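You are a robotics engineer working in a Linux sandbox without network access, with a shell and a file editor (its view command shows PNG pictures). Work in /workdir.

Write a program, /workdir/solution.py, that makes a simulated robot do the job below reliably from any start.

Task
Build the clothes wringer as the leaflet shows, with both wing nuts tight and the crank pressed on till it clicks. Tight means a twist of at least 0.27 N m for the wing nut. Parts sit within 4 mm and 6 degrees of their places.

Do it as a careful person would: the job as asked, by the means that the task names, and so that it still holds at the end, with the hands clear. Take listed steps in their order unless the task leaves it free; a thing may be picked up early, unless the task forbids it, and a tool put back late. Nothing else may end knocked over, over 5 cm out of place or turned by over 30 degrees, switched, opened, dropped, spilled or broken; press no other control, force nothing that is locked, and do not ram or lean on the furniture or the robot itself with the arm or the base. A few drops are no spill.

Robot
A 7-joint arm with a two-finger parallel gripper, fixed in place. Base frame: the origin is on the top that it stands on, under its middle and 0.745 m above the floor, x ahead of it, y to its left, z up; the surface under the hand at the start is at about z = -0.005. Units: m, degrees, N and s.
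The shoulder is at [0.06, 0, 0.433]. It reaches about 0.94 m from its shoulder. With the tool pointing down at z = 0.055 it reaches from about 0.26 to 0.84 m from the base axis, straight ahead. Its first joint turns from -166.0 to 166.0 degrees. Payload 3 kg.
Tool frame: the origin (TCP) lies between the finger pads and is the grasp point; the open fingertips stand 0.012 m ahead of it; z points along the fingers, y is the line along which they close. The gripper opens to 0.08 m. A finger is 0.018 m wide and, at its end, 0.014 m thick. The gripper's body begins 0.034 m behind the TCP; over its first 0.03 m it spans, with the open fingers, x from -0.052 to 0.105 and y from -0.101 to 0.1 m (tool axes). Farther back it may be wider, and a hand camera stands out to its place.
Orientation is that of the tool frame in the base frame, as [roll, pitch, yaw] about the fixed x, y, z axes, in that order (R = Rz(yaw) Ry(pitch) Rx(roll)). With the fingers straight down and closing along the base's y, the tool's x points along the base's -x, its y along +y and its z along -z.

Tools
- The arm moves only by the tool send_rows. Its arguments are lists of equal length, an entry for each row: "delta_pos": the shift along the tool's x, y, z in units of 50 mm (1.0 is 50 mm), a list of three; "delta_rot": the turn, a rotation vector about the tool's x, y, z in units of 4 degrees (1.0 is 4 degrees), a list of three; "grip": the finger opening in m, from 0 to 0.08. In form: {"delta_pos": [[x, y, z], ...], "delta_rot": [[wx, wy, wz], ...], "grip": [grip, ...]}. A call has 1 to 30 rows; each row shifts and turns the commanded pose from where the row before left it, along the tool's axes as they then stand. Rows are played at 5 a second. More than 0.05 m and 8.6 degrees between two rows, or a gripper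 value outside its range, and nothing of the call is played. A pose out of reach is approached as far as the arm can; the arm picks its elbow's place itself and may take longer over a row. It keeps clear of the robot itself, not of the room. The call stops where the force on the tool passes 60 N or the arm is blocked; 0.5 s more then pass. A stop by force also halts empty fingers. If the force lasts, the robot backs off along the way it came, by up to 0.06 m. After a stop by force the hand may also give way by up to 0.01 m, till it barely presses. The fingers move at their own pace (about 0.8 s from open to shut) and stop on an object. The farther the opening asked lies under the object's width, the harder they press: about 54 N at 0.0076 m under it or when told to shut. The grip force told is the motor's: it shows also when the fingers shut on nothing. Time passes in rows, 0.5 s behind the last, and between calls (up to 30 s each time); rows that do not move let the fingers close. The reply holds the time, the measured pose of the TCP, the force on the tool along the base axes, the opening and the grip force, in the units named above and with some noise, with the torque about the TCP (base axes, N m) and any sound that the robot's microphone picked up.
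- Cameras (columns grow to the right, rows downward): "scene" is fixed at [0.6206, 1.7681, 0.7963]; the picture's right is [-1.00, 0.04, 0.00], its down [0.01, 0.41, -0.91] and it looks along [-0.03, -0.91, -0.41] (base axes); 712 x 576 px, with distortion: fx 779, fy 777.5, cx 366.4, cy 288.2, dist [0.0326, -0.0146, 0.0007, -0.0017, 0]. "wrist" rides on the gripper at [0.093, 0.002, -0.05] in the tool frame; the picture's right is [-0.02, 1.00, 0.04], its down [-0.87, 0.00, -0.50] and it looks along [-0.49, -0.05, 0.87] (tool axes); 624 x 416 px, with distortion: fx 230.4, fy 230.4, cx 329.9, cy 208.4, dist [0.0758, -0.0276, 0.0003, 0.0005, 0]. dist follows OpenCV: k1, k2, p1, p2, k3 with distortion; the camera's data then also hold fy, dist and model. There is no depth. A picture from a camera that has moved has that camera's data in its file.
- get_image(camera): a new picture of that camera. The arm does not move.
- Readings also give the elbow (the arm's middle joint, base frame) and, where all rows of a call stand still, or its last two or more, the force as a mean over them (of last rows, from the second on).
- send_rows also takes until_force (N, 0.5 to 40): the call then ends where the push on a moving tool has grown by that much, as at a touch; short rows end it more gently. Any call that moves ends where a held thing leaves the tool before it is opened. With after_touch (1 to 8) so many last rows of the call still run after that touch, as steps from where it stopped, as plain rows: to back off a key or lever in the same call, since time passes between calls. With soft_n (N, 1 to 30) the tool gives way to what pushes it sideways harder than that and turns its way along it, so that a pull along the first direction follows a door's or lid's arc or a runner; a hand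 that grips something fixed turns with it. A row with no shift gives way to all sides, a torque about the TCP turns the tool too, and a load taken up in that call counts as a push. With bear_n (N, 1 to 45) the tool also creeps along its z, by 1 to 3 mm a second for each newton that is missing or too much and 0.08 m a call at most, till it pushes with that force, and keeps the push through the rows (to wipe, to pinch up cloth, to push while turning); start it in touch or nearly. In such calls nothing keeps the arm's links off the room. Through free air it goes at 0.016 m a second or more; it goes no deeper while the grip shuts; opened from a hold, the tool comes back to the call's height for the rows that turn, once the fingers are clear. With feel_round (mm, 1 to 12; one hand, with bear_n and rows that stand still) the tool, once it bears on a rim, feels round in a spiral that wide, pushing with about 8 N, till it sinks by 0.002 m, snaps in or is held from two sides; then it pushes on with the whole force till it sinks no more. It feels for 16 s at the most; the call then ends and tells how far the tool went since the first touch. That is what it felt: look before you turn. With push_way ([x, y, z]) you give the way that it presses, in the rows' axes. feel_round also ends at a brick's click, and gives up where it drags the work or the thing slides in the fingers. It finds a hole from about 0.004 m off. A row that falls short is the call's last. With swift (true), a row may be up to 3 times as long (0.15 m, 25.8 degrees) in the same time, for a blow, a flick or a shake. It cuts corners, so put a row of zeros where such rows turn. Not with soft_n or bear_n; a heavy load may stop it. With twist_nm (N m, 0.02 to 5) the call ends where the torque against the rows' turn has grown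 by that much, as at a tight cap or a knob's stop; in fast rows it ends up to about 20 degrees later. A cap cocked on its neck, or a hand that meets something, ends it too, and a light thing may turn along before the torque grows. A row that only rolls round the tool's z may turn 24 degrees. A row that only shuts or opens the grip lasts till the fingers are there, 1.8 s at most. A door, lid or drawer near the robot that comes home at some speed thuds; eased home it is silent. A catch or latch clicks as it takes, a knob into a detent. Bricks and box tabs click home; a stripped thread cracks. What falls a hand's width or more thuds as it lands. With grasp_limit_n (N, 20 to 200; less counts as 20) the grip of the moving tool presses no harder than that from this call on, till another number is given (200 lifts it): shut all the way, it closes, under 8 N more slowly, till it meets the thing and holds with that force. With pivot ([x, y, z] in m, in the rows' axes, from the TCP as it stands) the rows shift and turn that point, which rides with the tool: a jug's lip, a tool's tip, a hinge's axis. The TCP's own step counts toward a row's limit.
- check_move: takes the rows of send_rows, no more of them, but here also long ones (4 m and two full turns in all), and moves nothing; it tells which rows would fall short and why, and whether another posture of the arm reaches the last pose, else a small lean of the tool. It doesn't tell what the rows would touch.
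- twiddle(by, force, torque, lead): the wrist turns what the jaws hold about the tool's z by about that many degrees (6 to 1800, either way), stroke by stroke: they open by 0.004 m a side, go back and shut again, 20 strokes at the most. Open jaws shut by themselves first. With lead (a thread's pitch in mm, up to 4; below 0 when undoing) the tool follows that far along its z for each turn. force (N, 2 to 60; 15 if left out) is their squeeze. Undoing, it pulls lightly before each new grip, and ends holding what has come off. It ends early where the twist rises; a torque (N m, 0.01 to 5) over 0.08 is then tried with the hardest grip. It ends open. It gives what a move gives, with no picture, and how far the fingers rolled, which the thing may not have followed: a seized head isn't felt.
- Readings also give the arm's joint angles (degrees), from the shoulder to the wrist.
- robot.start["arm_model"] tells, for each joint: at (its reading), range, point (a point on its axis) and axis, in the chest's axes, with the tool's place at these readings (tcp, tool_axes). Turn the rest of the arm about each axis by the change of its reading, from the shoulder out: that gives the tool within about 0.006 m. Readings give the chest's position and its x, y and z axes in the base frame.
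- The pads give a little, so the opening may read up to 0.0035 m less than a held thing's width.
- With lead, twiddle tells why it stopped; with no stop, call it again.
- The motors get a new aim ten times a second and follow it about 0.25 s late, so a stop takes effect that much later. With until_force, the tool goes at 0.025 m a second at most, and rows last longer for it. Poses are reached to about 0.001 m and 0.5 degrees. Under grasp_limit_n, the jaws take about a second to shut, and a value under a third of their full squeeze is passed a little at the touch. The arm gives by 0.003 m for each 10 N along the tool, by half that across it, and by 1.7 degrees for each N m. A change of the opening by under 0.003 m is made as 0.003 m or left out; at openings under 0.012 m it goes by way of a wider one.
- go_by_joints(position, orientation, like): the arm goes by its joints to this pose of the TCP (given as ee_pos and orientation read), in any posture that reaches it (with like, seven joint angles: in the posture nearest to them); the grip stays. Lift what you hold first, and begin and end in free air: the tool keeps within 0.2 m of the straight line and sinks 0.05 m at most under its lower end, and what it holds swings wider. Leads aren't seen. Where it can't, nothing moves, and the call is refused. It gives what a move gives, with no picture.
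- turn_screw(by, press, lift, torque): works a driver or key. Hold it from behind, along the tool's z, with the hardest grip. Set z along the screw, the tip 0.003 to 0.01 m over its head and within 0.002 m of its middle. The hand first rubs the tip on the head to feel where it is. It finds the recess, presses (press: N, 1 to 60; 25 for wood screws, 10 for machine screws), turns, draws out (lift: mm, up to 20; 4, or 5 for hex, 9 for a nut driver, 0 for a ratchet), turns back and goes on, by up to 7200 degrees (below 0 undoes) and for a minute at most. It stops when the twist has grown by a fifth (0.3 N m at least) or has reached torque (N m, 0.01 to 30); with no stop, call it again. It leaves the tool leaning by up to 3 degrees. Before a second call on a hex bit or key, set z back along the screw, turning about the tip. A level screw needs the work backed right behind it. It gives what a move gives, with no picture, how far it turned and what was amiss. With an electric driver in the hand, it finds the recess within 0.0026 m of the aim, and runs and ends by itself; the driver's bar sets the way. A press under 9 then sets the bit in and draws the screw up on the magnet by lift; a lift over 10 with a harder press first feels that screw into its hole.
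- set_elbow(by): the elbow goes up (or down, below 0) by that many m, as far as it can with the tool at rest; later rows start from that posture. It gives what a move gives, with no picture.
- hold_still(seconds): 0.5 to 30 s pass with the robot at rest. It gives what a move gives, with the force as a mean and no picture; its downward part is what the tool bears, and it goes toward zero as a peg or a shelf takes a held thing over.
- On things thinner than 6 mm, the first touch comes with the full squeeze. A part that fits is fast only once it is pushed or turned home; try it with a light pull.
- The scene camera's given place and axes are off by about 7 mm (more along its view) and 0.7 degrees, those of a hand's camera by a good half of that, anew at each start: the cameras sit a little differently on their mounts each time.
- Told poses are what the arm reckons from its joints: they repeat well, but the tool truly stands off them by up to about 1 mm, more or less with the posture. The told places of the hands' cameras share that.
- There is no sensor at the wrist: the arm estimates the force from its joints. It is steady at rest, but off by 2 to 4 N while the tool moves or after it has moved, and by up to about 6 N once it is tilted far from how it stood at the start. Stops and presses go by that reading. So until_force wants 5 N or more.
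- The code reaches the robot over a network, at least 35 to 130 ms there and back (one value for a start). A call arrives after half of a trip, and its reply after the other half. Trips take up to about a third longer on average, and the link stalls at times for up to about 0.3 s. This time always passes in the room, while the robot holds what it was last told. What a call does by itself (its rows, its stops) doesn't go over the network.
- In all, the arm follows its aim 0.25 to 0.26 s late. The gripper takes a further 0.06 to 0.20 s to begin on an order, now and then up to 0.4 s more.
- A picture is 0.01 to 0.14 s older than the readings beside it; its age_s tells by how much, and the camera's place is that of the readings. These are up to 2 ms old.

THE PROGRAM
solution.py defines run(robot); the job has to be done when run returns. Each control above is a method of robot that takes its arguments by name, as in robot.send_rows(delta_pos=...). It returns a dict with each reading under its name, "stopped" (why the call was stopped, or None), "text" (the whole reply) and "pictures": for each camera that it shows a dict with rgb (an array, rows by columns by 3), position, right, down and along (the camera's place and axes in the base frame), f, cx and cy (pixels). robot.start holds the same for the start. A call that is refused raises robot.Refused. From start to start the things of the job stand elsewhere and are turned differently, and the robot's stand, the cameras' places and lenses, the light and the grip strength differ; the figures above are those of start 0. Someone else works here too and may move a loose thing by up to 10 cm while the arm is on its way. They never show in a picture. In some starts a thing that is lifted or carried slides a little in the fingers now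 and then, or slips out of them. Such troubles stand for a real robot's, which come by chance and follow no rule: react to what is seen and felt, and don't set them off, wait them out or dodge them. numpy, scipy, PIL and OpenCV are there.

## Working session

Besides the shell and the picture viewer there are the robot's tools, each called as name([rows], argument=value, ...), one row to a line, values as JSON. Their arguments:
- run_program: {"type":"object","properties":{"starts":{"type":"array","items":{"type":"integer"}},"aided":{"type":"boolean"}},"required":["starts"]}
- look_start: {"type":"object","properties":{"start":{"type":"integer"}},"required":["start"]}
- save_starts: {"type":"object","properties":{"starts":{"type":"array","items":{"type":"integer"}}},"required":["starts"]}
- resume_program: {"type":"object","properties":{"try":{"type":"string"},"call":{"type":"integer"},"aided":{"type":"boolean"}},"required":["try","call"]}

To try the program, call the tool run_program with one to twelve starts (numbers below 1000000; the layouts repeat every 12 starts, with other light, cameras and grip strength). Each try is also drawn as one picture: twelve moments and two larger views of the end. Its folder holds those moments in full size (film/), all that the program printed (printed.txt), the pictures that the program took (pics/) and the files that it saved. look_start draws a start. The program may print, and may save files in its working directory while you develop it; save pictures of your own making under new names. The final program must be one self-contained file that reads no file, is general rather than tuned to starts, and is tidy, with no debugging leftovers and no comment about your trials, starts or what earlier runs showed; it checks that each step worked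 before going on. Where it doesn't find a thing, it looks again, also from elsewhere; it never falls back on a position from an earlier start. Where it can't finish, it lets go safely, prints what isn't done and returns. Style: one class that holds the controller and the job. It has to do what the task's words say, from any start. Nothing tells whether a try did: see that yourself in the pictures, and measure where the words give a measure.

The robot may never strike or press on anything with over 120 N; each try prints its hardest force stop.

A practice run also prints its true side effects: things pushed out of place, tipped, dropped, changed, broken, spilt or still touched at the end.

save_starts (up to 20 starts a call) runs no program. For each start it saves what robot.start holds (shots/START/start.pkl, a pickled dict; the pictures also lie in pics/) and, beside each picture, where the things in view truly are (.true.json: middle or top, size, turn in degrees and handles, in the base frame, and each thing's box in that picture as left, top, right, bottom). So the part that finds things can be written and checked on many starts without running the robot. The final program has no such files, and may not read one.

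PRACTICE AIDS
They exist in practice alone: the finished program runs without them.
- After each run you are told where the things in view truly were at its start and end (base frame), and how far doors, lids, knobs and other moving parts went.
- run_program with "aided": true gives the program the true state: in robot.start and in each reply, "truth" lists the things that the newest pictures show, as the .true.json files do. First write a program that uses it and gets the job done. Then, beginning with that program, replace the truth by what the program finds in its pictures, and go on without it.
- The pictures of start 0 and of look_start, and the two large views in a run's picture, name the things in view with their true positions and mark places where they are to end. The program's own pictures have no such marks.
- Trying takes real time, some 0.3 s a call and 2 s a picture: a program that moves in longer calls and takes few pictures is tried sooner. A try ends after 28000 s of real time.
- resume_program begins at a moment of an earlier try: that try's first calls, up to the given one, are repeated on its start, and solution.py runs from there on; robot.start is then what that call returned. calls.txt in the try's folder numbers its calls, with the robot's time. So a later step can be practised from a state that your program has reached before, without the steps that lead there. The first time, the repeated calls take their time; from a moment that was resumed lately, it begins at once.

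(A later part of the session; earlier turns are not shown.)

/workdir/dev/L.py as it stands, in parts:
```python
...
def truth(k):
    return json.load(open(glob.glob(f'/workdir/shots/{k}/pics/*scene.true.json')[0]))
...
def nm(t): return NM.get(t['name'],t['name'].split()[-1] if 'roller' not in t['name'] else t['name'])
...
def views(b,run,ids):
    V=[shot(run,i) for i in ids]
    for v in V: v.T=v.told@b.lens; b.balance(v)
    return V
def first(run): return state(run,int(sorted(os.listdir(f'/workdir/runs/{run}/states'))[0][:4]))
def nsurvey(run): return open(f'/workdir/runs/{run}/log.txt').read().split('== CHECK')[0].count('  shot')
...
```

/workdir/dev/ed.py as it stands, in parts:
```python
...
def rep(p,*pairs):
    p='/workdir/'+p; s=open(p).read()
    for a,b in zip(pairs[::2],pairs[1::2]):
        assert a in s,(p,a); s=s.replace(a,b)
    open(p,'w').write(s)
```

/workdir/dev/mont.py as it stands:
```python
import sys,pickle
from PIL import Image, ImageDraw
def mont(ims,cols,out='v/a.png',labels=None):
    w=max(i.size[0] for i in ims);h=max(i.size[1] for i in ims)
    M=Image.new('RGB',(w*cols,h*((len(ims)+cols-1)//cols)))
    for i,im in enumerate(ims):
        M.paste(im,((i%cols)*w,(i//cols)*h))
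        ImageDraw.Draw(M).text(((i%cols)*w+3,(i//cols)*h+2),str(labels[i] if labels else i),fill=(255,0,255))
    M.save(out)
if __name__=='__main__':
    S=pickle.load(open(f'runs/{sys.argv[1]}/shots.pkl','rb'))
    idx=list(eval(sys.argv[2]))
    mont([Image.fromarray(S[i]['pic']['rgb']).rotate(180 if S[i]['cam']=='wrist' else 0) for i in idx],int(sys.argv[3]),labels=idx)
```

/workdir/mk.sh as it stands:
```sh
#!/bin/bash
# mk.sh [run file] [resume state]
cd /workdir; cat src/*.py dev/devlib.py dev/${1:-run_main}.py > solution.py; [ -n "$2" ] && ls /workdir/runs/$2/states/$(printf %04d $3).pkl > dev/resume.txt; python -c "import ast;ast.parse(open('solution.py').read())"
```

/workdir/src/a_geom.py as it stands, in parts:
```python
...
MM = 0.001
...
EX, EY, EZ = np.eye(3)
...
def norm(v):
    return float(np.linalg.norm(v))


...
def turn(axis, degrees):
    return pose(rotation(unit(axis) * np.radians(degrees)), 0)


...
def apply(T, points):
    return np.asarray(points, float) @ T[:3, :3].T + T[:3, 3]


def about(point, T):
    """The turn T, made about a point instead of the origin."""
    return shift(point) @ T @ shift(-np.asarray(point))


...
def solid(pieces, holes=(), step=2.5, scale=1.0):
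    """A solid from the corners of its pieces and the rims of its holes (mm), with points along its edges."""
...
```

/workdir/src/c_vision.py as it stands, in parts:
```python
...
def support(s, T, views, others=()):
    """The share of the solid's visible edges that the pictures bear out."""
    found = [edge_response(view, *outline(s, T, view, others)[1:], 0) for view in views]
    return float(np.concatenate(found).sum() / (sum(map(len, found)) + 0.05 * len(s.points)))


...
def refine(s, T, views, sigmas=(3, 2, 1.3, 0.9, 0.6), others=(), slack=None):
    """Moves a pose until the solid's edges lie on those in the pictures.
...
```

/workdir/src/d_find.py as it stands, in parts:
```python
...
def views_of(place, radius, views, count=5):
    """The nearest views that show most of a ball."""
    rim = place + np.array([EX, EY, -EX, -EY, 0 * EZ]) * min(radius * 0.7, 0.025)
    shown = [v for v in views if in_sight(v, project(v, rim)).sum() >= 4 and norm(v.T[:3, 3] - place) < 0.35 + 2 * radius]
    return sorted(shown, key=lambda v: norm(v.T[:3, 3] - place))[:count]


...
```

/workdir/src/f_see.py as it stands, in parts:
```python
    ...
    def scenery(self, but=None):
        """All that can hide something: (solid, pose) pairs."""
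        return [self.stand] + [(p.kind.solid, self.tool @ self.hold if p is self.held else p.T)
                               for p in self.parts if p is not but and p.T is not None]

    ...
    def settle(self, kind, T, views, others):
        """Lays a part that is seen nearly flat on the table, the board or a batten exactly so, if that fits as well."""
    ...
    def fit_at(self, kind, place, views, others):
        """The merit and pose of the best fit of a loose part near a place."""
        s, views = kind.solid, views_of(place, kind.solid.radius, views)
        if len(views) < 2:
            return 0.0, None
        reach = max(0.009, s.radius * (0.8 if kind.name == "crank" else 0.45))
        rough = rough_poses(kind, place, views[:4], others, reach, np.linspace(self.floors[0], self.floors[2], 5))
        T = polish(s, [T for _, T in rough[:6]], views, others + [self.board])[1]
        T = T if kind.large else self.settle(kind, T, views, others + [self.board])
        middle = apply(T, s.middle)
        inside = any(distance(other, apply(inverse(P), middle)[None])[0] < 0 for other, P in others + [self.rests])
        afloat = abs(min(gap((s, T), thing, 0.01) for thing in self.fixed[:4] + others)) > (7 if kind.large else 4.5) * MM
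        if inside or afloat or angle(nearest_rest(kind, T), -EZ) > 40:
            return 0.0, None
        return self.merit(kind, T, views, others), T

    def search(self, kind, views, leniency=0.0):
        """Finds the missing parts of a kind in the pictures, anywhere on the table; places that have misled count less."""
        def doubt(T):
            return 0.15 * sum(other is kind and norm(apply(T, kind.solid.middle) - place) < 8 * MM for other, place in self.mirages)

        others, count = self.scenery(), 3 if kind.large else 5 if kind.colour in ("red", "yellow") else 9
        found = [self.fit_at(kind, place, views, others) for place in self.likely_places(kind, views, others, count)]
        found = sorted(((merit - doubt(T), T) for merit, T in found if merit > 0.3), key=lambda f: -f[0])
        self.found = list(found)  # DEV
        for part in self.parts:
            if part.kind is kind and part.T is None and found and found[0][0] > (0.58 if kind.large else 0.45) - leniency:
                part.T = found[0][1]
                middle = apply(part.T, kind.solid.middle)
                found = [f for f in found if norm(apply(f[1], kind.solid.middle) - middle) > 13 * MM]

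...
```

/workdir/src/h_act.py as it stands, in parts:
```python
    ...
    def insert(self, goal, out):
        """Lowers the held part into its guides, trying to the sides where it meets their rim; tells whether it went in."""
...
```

```bash
cd /workdir && cat src/h_act.py; cat dev/ov.sh dev/ev.sh dev/par.sh
```

```text
    # ------------------------------------------------------------ taking and setting down

    def inspect(self, plan):
        """Looks at a part from close by on the way to its grasp; tells whether the plan still holds."""
        part, s = plan.part, plan.part.kind.solid
        at = plan.T @ plan.grasp.G
        top = apply(part.T, s.corners)[:, 2].max()
        hover = shift(backward(at) * (top - at[2, 3] + 32 * MM)) @ at
        upright = pose(swing(at[:3, 2], -EZ)[:3, :3] @ at[:3, :3], np.r_[at[:2, 3], top + 55 * MM])
        first = [raised(T, up * MM) @ at_mm(-back, 0, 0) for up in (0, 30, 70, 110) for back in (60, 30)
                 for T in (upright, raised(hover, 20 * MM))]
        self.grip = min(plan.opening, 0.08)
        first = next((T for T in first if self.strain(T) < 9 and self.room(T) >= FREE_AIR), raised(hover, 0.05))
        views = [self.picture() for T in (first, hover) if self.travel(T)]
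        arrived = norm((self.tool - hover)[:3, 3]) < 6 * MM and turn_between(self.tool, hover) < 3
        if not arrived:
            self.shunned.append(at)
        if not views:
            return False
        self.review(views, part)
        if not self.confirm(part, plan.T, views):
            return False
        still = norm((part.T - plan.T)[:3, 3]) < 6 * MM and turn_between(part.T, plan.T) < 10
        plan.T = part.T
        at, things = plan.T @ plan.grasp.G, self.obstacles(part)
        return (arrived and still and not any(other.T is None and other.near is not None for other in self.parts)
                and min(gap(piece, thing, MM) for piece in self.hand(at, self.grip) for thing in things) > -MM)

    def take(self, plan):
        """Grasps a part from over it and lifts it; tells whether it is in the hand."""
        part, grasp, start = plan.part, plan.grasp, self.tool
        at = plan.T @ grasp.G
        self.steer(shift(backward(at) * (self.tool[2, 3] - at[2, 3] - 12 * MM)) @ at, step=0.008, rest=0)
        self.feel(shift(backward(at) * 3 * MM) @ at, 9)
        left = self.feel(at, 9)
        if left < 2.5 * MM:
            if grasp.grounded:
                self.steer(raised(at, -7 * MM), step=MM / 2, until_force=5)
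            self.set_grip(0, grasp_limit_n=30 if part.kind.name in ("pan", "washer") else 200)
            slip = inverse(self.tool) @ at
            log("took", part.kind.name, "width", round(grasp.width / MM, 1), self.opening / MM, slip[:3, 3] / MM, self.reply["grip_force"])  # DEV
            if abs(self.opening - grasp.width) < 4.5 * MM or not grasp.firm and self.opening > 6 * MM:
                self.held, self.width = part, self.opening
                self.hold = pose(rotation(rotvec(slip) * EY), slip[:3, 3] * [1, 0, 1]) @ inverse(grasp.H)
                self.steer(raised(self.tool, 0.025), step=0.008, rest=0)
                return self.held is not None
            self.set_grip(plan.opening)
        log("TAKE FAILED")  # DEV
        self.shunned.append(at)
        self.steer(start, step=0.01)
        return False

    def check_hold(self):
        """Looks at the part in the hand; tells whether it still sits as it did. A spring is too slight to be judged so."""
        kind, s = self.held.kind, self.held.kind.solid
        if kind.name == "spring":
            return True
        view = self.picture()
        palm, *fingers = self.hand(view.tool, self.opening)
        view.free = ~silhouette(view, *palm, 2)
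        others, was, down = fingers + self.scenery(self.held), view.tool @ self.hold, -backward(view.tool)
        shifts = np.array([down * a + cross(down, view.tool[:3, 1]) * b for a in range(9) for b in (-1, 0, 1)]) * MM
        rough = sorted((best_shift(s, view.tool @ about(3 * MM * EZ, turn(EY, pitch)) @ self.hold, [view], shifts, 2, others, 100)
                        for pitch in np.arange(-6, 7) * (5 if kind.name == "nut" else 2)), key=lambda f: -f[0])
        axes = swing(view.tool[:3, 2], down) @ view.tool
        fits = [refine(s, T, [view], (4, 3, 2, 1.3, 0.9, 0.6), others, (axes, (0.1, 0.1, slide, 0.3, 4 * slide, 0.3)))
                for T, slide in [(was, 0.1), (was, 2)] + [(T, 2) for _, T in rough[:4]]]
        scores = [support(s, T, [view], others) for T in fits]
        T = unspun(kind, fits[int(np.argmax(scores))], was)
        slid = np.linalg.norm(apply(T, s.corners) - apply(was, s.corners), axis=1).max()
        log("hold", kind.name, round(slid / MM, 1), (inverse(view.tool) @ T - self.hold)[:3, 3] / MM, np.degrees(rotvec(inverse(view.tool) @ T @ inverse(self.hold))), round(support(s, was, [view], others), 2), np.round(scores, 2).tolist(), true_error(self, kind, was), true_error(self, kind, T))  # DEV
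        show(self, [view], kind, T)  # DEV
        if slid < 1.5 * MM or max(scores) < max(0.2, 1.15 * scores[0]):
            return True
        log("SLID")  # DEV
        self.hold = inverse(view.tool) @ T
        return False

    def bite(self, goal):
        """How far past the rim of its guides a part has to sink to be surely in them; a tilted one binds early."""
        return MM / np.tan(np.radians(goal.tilt)) if goal.tilt else 3 * MM if goal.seat.kind.name == "spring" else 6 * MM

    def lower(self, end, out):
        """Moves the tool against a direction to a pose, or till the held part is stopped; gives the way that is left."""
        for force in (7, 9):
            if not self.held or self.steer(end, step=0.003, until_force=force) or (self.tool - end)[:3, 3] @ out < 3 * MM:
                break
        return (self.tool - end)[:3, 3] @ out

    def insert(self, goal, out):
        """Lowers the held part into its guides, trying to the sides where it meets their rim; tells whether it went in."""
        kind, depth, beyond = self.held.kind, goal.seat.entry - goal.drop, MM * (goal.drop == 0)
        rings = ((0, 1), (1.2, 6), (2.4, 10))[:2 + goal.seat.missed]
        asides = [swing(EZ, out)[:3, :3] @ turn(EZ, a)[:3, 0] * radius * MM for radius, count in rings
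                  for a in np.arange(count) * 360 / count]
        end = goal.T @ inverse(self.hold)
        self.steer(shift(out * (depth + 7 * MM)) @ end)
        for aside in asides:
            self.steer(shift(out * (depth + 3 * MM) + aside) @ end)
            left = self.lower(shift(aside - out * beyond) @ end, out) - beyond
            if not self.held:
                return False
            log("left", round(left / MM, 1), "of", round(depth / MM, 1), aside @ self.frame[:3, :3] / MM, true_error(self, kind, self.tool @ self.hold))  # DEV
            inside = left < max(2.5 * MM, depth - self.bite(goal))
            steady = not (kind.large or not inside and not aside.any()) or self.check_hold()
            if inside and (steady or self.misfit(kind, self.tool @ self.hold, goal.T) < 5 * MM):
                return True
            self.steer(shift(out * (depth + (3 if steady else 14) * MM - left)) @ self.tool)
            if not steady:
                return False
        goal.seat.missed = True
        return False

    def misfit(self, kind, T, goal):
        """How far a part at pose T is, at its worst point, from lying as it would at the goal."""
        corners = kind.solid.corners
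        return min(np.linalg.norm(apply(unspun(kind, P, goal), corners) - apply(goal, corners), axis=1).max()
                   for P in lookalikes(kind, T))

    def deliver(self, goal, firm):
        """Brings the held part to the goal or, failing that, to a free place; gives the goal that it has reached."""
        part, kind = self.held, self.held.kind
        for attempt in range(7):
            out = goal.T[:3, 2] if goal.seat and kind.name == "crank" else EZ
            over, hold = 14 * MM + (goal.seat.entry - goal.drop if goal.seat else 0), self.hold
            arrived = self.travel(shift(out * over) @ goal.T @ inverse(hold))
            if arrived and self.held and (not firm or self.check_hold()):
                if not goal.seat:
                    self.lower(raised(goal.T, -MM) @ inverse(hold), EZ)
                if self.held and (not goal.seat or self.insert(goal, out)):
                    return goal
            if not self.held:
                return None
            slid = hold is not self.hold
            if not slid:
                self.shunned.append(goal.T @ inverse(hold))
            again = attempt < 4 and (not arrived or slid and not (goal.seat and kind.name == "bar"))
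            goals = again and (self.seat_goals(goal.seat) if goal.seat else self.berth_goals(kind, goal.rest, 0))
            plan = goals and self.plan(part, goals, self.obstacles(part)) or self.plan_aside(part)
            log("REPLAN", arrived, slid, plan and bool(plan.goal.seat))  # DEV
            if not plan:
                break
            goal = plan.goal
        self.set_down()
        return None

    def set_down(self):
        """Sets the held part down, by touch, where it was taken from."""
        part = self.held
        at = part.T @ inverse(self.hold)
        if any(self.travel(raised(at, up)) for up in (0.03, 0.08) if self.held) and self.held:
            self.steer(raised(at, -0.01), step=0.004, until_force=7)
        elif self.held:
            self.steer(raised(self.tool, self.floors[0] - self.tool[2, 3]), step=0.005, until_force=7)
        if self.held:
            self.let_go()
            part.T, part.near = None, part.T[:3, 3]

    def let_go(self):
        """Opens the fingers a little and draws them off."""
        self.held.T, self.held = self.tool @ self.hold, None
        self.set_grip(self.opening + LET_GO + MM)
        away = self.way_out(self.aim)
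        self.steer(self.aim @ at_mm(0, 0, -35) if away is None else away, step=0.006)

    def press_on(self, seat):
        """Pushes the held crank along its shaft until it clicks, then draws the rollers back to the middle."""
        def short():
            return (self.tool @ self.hold - seat.T)[:3, 3] @ out

        def clicked():
            return "snap" in self.heard or "click" in self.heard

        out, pushes = seat.T[:3, 2], []
        while self.held and len(pushes) < 30 and short() > -8 * MM and not (pushes and pushes[-1] - min(pushes) > 14):
            last, stride = clicked(), out * max(MM, short() / 2)
            self.play([shift(-stride * k / 4) @ self.aim for k in (1, 2, 3, 4, 4, 4)])
            pushes.append(self.reply["ft_force"] @ out)
            log("press", last, short() / MM, pushes[-1])  # DEV
            if last:
                break
        for _ in range(2):
            self.steer(shift(-out * short()) @ self.tool, step=MM)
        return clicked()

    def see_seated(self, part, seat, views):
        """The support and pose of a part that was let go on its way into a seat."""
        kind, s, others = part.kind, part.kind.solid, self.scenery(part)
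        goal = min(lookalikes(kind, seat.T), key=lambda T: turn_between(T, part.T))
        if kind.name in ("nut", "crank"):
            starts = [goal @ turn(EZ, a) for a in range(0, 180 if kind.name == "nut" else 360, 6)]
            shifts = np.arange(-9, 9, 0.5)[:, None] * MM * goal[:3, 2]
        else:
            starts = [goal, pose(part.T[:3, :3], goal[:3, 3])]
            shifts = np.arange(-MM, seat.entry + 3 * MM, MM / 2)[:, None] * EZ
        rough = sorted((best_shift(s, T, views, shifts, 1, others, 100) for T in starts), key=lambda f: -f[0])
        fits = [refine(s, T, views, (2, 1.3, 0.9, 0.6), others, (goal, (0.5, 0.5, 1, 1, 1, 3)))
                for T in [goal] + [T for _, T in rough[:2]]]
        scores = [support(s, T, views, others) for T in fits]
        best = 0 if scores[0] > 0.85 * max(scores) and len(starts) == 2 else int(np.argmax(scores))
        log("seen", kind.name, len(views), np.round(scores, 2).tolist(), (fits[best] - goal)[:3, 3] @ self.frame[:3, :3] / MM, round(turn_between(unspun(kind, fits[best], goal), goal), 1), "merit", round(self.merit(kind, fits[best], views, others), 2), "seat", true_error(self, kind, goal))  # DEV
        show(self, views, kind, fits[best])  # DEV
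        return scores[best], fits[best]

    def check_seat(self, part, seat):
        """Looks whether a part sits in its seat, and notes where it is."""
        views = [self.picture()]
        if self.pushed_frame(views) is not None:
            self.follow_frame()
        for more in (2, 0):
            score, T = self.see_seated(part, seat, views)
            off = norm(apply(T, part.kind.solid.middle * EZ) - apply(seat.T, part.kind.solid.middle * EZ))
            if score > 0.2 and off < 3.7 * MM and abs(T[:3, 2] @ seat.T[:3, 2]) > np.cos(np.radians(6)):
                part.T, part.seat = T if part.kind.name in ("nut", "crank") else seat.T, seat
                return True
            if more:
                views += self.look_round(seat.T[:3, 3], 60, more)
        log("NOT SEATED")  # DEV
        part.T = T
        if score < 0.3:
            self.lose(part)
        return False

    def carry_out(self, plan):
        """Makes a planned move; tells whether it has filled a seat."""
        log("plan", plan.part.kind.name, describe(self, plan))  # DEV
        goal = self.inspect(plan) and self.take(plan) and self.deliver(plan.goal, plan.grasp.firm)
        if not goal:
            return False
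        fast = not (goal.seat and plan.part.kind.name == "crank") or self.press_on(goal.seat)
        if self.held is None:
            return False
        self.let_go()
        if not goal.seat:
            plan.part.T = goal.rest
            if plan.goal.seat and plan.goal.seat.missed:
                self.follow_frame()
        return bool(goal.seat) and fast and self.check_seat(plan.part, goal.seat)

    # ------------------------------------------------------------ the wing nuts

    def snug(self, idle):
        """Turns on in small steps to learn whether a nut has come home, and tightens it if so.

        The torque readings are coarse, so the last few are averaged and their mean on the free thread is taken off.
        """
        twists = []
        for _ in range(40):
            self.play([self.aim @ turn(EZ, 1.5)] * 3)
            twists.append(self.reply["moment"][2] - np.mean(idle))
            log("snug", round((np.degrees(rotvec(inverse(self.tool) @ self.aim)[2])) / 1.7, 2), round(twists[-1], 2), self.joints[6], self.opening)  # DEV
            if len(twists) > 1 and min(twists[-2:]) > 1.5 * TIGHT or sum(twists[-4:]) / 4 > TIGHT:
                return True
            if len(twists) > 9 and np.mean(twists[-6:]) < TIGHT / 5:
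                break
        return False

    def tighten(self, part):
        """Runs a wing nut down its stud in half turns until it is tight; tells whether it is."""
        seat, pitch = part.seat, 1.5 * self.scale * MM
        home = self.frame[2, 3] + (POST_TOP + BAR_THICK + 3) * self.scale * MM
        wide, hub = 46 * self.scale * MM, part.kind.grasps[0].G
        upright = pose(swing(part.T[:3, 2], EZ)[:3, :3] @ part.T[:3, :3], np.r_[seat.T[:2, 3], max(part.T[2, 3], home)])
        at = min((T @ hub for T in lookalikes(part.kind, upright)), key=lambda T: abs(self.posture(T).roll + 45))
        self.grip = wide
        if not (self.travel(raised(at, 0.03)) and self.steer(raised(at, 0.01)) and self.steer(at, until_force=12)):
            return False
        tight, sweep, idle = False, 90 - self.posture(at).roll, [0.05] * 4
        for stroke in range(22):
            self.set_grip(0, grasp_limit_n=200)
            count = int(np.ceil(sweep / (15 if at[2, 3] - hub[2, 3] > home + 2 * pitch else 6)))
            sink = min(pitch * sweep / 360, at[2, 3] - hub[2, 3] - home)
            turned = self.play([raised(self.aim, -sink * k / count) @ turn(EZ, sweep * k / count) for k in range(1, count + 1)],
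                               twist_nm=0.45)
            log("stroke", stroke, turned, round((self.tool[2, 3] - hub[2, 3] - home) / MM, 1), 0, self.reply["moment"], self.reply["ft_force"], self.joints[6], self.opening)  # DEV
            if turned and self.reply["moment"][2] < 0.35:
                idle.append(self.reply["moment"][2])
            else:
                tight = self.snug(idle)
            self.aim = self.tool
            self.set_grip(wide)
            if tight:
                break
            here = pose(swing(self.tool[:3, 2], -EZ)[:3, :3] @ self.tool[:3, :3], at[:3, 3] - EZ * sink)
            back = 180 * (self.posture(here).roll > 30)
            at = here @ turn(EZ, -back)
            self.play([here @ turn(EZ, -back * k / 8) for k in range(1, 9)])
            self.steer(at)
            sweep = 90 - self.posture(at).roll
        self.steer(raised(self.tool, 0.035), step=0.008)
        views = [self.picture()]
        if self.pushed_frame(views) is not None:
            self.follow_frame()
        part.T = self.see_seated(part, seat, views)[1]
        log("TIGHT", tight, (part.T[2, 3] - home) / MM)  # DEV
        return tight and part.T[2, 3] < home + 2 * MM and "crack" not in self.heard

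    # ------------------------------------------------------------ the job

    def make_way(self, seat):
        """Moves aside the loose parts that filling a seat would hem in."""
        for part in self.parts:
            if part.kind is not seat.kind and not part.seat and part.T is not None:
                things = self.obstacles(part)
                if (gap((part.kind.solid, part.T), self.stand, 0.1) < 0.1
                        and not self.within_reach(part, things + [(seat.kind.solid, seat.T)]) and (plan := self.plan_aside(part))):
                    self.carry_out(plan)

    def fit(self, seat):
        """Does one step of the leaflet; tells whether it worked."""
        self.make_way(seat)
        stuck = self.rounds = 0
        for attempt in range(16):
            self.hunt(seat.kind)
            plan, self.heard = self.plan_step(seat), ""
            if not plan:
                for part in self.loose(seat.kind):
                    self.examine(part)
                plan = self.plan_next(seat)
            if plan and self.carry_out(plan):
                return seat.kind.name != "nut" or self.tighten(plan.part) or self.tighten(plan.part)
            if not plan:
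                log("NO PLAN", seat.kind.name)  # DEV
                stuck += 1
                if stuck > 3:
                    break
                for part in self.loose(seat.kind):
                    self.lose(part)
        return False

    def survey(self):
        """Finds the frame and the parts of the kit; tells whether the frame was found."""
        views = self.find_frame() or self.find_frame()
        if views:
            self.steps = self.seats()
            self.parts = [Record(kind=kind, T=None, seat=None, near=None) for kind in self.kinds.values() for _ in range(kind.count)]
            for kind in self.kinds.values():
                self.search(kind, views)
        return bool(views)

    def withdraw(self):
        """Lets go of what is held and takes the hand clear of the work."""
        if self.held:
            self.set_down()
        if self.site is not None:
            self.travel(self.stance(220, -100, 320, 250))
#!/bin/bash
# ov.sh RUNNUMBER : one line of events per start
for d in $(ls -d /workdir/runs/$1_start* | sort -V); do echo -n "${d##*_start}: "; grep -E "CHECK|LOST|SLID|DROP|FAILED|MOVED|NOT SEATED|REPLAN|NO PLAN|NO WAY|missing \['|EXAMINE|TIGHT F|PINCH|Error|crack|Refused" $d/log.txt | sed 's/== CHECK \([0-9]*\) call \([0-9]*\) real \([0-9]*\).*/[\1@\2]/; s/^plan \([a-z]*\).*PINCH/pinch-\1/; s/DROPPED \([a-z]*\).*/DROP-\1/; s/REPLAN \(.\)[a-z]* \(.\)[a-z]* \(.\).*/R\1\2\3/; s/TAKE FAILED/TF/' | tr '\n' ' ' | python -c "
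import sys,re
t=sys.stdin.read()
print(re.sub(r'\[\d+@\d+\] (?=\[\d)','',t)[:${2:-700}])"; done
#!/bin/bash
# ev.sh run from-label [n] [width] : events after a checkpoint
sed -n "/== CHECK $2 /,\$p" /workdir/runs/$1/log.txt | grep -v "^  play\|^  shot\|^  review\|^follow\|^travel.*\] False" | sed "s/\.0,/,/g; s/\.0\]/]/g; s/  */ /g; s/\[ /[/g; s/'//g; s/, /,/g" | cut -c1-${4:-170} | head -${3:-30}
export OMP_NUM_THREADS=1 OPENBLAS_NUM_THREADS=1; cd /workdir; (python $1 0 1 3 4 5 6 > /tmp/o1 2>&1 &  python $1 7 8 9 10 11 >/tmp/o2 2>&1; wait); cat /tmp/o1 /tmp/o2
```

```bash
cd /workdir && cat > dev/t_sv.py <<'EOF'
from L import *
import L
for run in sys.argv[1:]:
    b=first(run); old=[(p.kind.name,p.T) for p in b.parts]; b.mirages=[]; b.rounds=0
    V=views(b,run,range(1,nsurvey(run)+1))
    for p in b.parts: p.T=None
    t=time.time(); ms=[]
    for kind in b.kinds.values():
        b.search(kind,V); ms.append(kind.name[:3]+':'+'/'.join(f'{f[0]:.2f}'[1:] for f in b.found[:kind.count+1]))
    tr=truth(int(run.split('start')[1])%12)
    out=[]
    for p in b.parts:
        if p.T is None: out.append('MISSING '+p.kind.name); continue
        c=apply(p.T,p.kind.solid.middle)
        d=min([norm((c-np.array(x['centre']))[:2]) for x in (tr['things'] if isinstance(tr,dict) else tr) if nm(x)==p.kind.name] or [0])
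        d2=min([norm(c-apply(T,p.kind.solid.middle)) for n,T in old if n==p.kind.name and T is not None] or [1])
        if d2>.003: out.append(f'{p.kind.name} true{d/MM:.0f} old{d2/MM:.0f}')
    print(run,round(time.time()-t),out,' '.join(ms),flush=True)
EOF
export OMP_NUM_THREADS=1 OPENBLAS_NUM_THREADS=1; (python dev/t_sv.py 024_start0 024_start1 024_start3 024_start4 024_start6 023_start5 023_start2 > /tmp/o1 2>&1 & python dev/t_sv.py 024_start7 024_start8 024_start10 024_start11 024_start14 023_start9 > /tmp/o2 2>&1; wait); cat /tmp/o1 /tmp/o2
```

```text
024_start0 34 [] pan:.93/.86 top:.88 bar:.78/.49 dri:.80 she:.95 for:.88/.85 gui:.95/.89 cra:.67 nut:.73/.69 blo:.69/.68 was:.83/.80/.31 spr:.57/.55/.32
024_start1 28 ['MISSING bar'] pan:.88 top:.78 bar:.58/.48 dri:.73 she:.88/.50 for:.79/.73 gui:.97/.80 cra:.65/.46 nut:.76/.72 blo:.64/.52 was:.82/.77/.35 spr:.56/.56
024_start3 35 [] pan:.95/.88 top:.85 bar:.69/.47 dri:.81 she:.84 for:.83/.81/.31 gui:.97/.96 cra:.69/.32 nut:.77/.74 blo:.62/.53 was:.86/.82 spr:.57/.51/.30
024_start4 33 [] pan:.90 top:.82/.40 bar:.93/.93 dri:.76 she:.87 for:.82/.76 gui:.97/.85 cra:.64 nut:.75/.70 blo:.66/.62 was:.77/.67/.63 spr:.63/.57/.44
024_start6 35 [] pan:.89 top:.83/.47 bar:.90/.40 dri:.80 she:.00 for:.84/.80 gui:.03/.99 cra:.80 nut:.75/.71 blo:.73/.71 was:.83/.69/.39 spr:.64/.63
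023_start5 39 [] pan:.94/.90 top:.85/.40 bar:.81 dri:.76 she:.81 for:.79/.76 gui:.98/.94 cra:.74 nut:.68/.55 blo:.67/.64/.32 was:.85/.75/.75 spr:.66/.61
023_start2 34 [] pan:.94/.94 top:.84 bar:.82/.44 dri:.75 she:.95 for:.84/.81 gui:.95/.92 cra:.69 nut:.77/.75 blo:.68/.60 was:.86/.86/.76 spr:.62/.58/.42
024_start7 34 [] pan:.92 top:.84 bar:.81 dri:.76 she:.90 for:.89/.80 gui:.94/.85/.34 cra:.72 nut:.71/.59 blo:.70/.70 was:.82/.75/.43 spr:.62/.57/.44
024_start8 37 [] pan:.91/.91 top:.83 bar:.82/.45 dri:.80 she:.86 for:.89/.88 gui:.00/.89 cra:.75/.36 nut:.84/.82 blo:.74/.69/.43 was:.80/.77/.37 spr:.71/.67
024_start10 37 [] pan:.98 top:.83 bar:.61 dri:.74/.54 she:.95 for:.85/.84/.37 gui:.97/.94/.37 cra:.72/.39 nut:.74/.69 blo:.66/.64 was:.82/.78/.78 spr:.59/.59
024_start11 35 [] pan:.94 top:.85 bar:.81 dri:.79 she:.81 for:.86/.81 gui:.02/.01 cra:.71 nut:.76/.73 blo:.74/.68/.32 was:.77/.70/.44 spr:.56/.53/.35
024_start14 32 [] pan:.95/.93 top:.89 bar:.88 dri:.82 she:.00/.45 for:.93/.89 gui:.98/.96/.39 cra:.71 nut:.83/.82 blo:.71/.58/.37 was:.85/.85/.76 spr:.69/.65/.64
023_start9 35 [] pan:.95 top:.83 bar:.75 dri:.73 she:.87 for:.83/.83 gui:.00/.93/.32 cra:.70 nut:.75/.70 blo:.67/.56/.41 was:.83/.80/.79 spr:.67/.63
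```

```bash
cd /workdir && cat dev/ed.py && python - <<'EOF'
import sys; sys.path.insert(0,'dev')
import re
p='src/f_see.py'; s=open(p).read()
s=s.replace("""        T = T if kind.large else self.settle(kind, T, views, others + [self.board])
        middle""","""        if kind.name == "pan":  # its outline is the same either way up, so what its inside adds counts extra
            flipped = refine(s, T @ about(s.middle, turn(EX, 180)), views, others=others)
            T = max(T, flipped, key=lambda P: support(s, P, views, others) * (1 + 0.07 * P[2, 2]))
        elif not kind.large:
            T = self.settle(kind, T, views, others + [self.board])
        middle""")
s=s.replace("(0.58 if kind.large else 0.45)","(0.55 if kind.large else 0.45)")
open(p,'w').write(s)
EOF
cat > dev/t_pan.py <<'EOF'
from L import *
for run in sys.argv[1:]:
    b=first(run); V=views(b,run,range(1,nsurvey(run)+1)); p=b.parts[0]; s=p.kind.solid; T=p.T; o=b.scenery(p)
    V=views_of(apply(T,s.middle),s.radius,V)
    F=refine(s,T@about(s.middle,turn(EX,180)),V,others=o)
    print(run,len(V),round(support(s,T,V,o),2),round(support(s,F,V,o),2))
EOF
python dev/t_pan.py 024_start0 024_start1 024_start3 024_start4 024_start6 023_start5 023_start2 024_start7 024_start8 024_start10 024_start11 024_start14 023_start9
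```

```text
def sub(p,a,b,new):
    p='/workdir/'+p; s=open(p).read(); i=s.index(a); j=s.index(b,i) if b else len(s); open(p,'w').write(s[:i]+new+s[j:])
def rep(p,*pairs):
    p='/workdir/'+p; s=open(p).read()
    for a,b in zip(pairs[::2],pairs[1::2]):
        assert a in s,(p,a); s=s.replace(a,b)
    open(p,'w').write(s)
024_start0 5 0.66 0.68
024_start1 5 0.65 0.67
024_start3 5 0.67 0.7
024_start4 5 0.64 0.7
024_start6 5 0.67 0.72
023_start5 5 0.68 0.68
023_start2 5 0.69 0.72
024_start7 5 0.68 0.73
024_start8 5 0.67 0.72
024_start10 5 0.69 0.73
024_start11 5 0.68 0.67
024_start14 5 0.72 0.76
023_start9 5 0.7 0.76
```

```bash
cd /workdir && python - <<'EOF'
import sys; sys.path.insert(0,'dev')
from ed import *
rep('src/f_see.py','(1 + 0.07 * P[2, 2])','(1 + 0.08 * P[2, 2])')
EOF
./mk.sh run_main && python -c "import solution"
```

```text
(no output)
```

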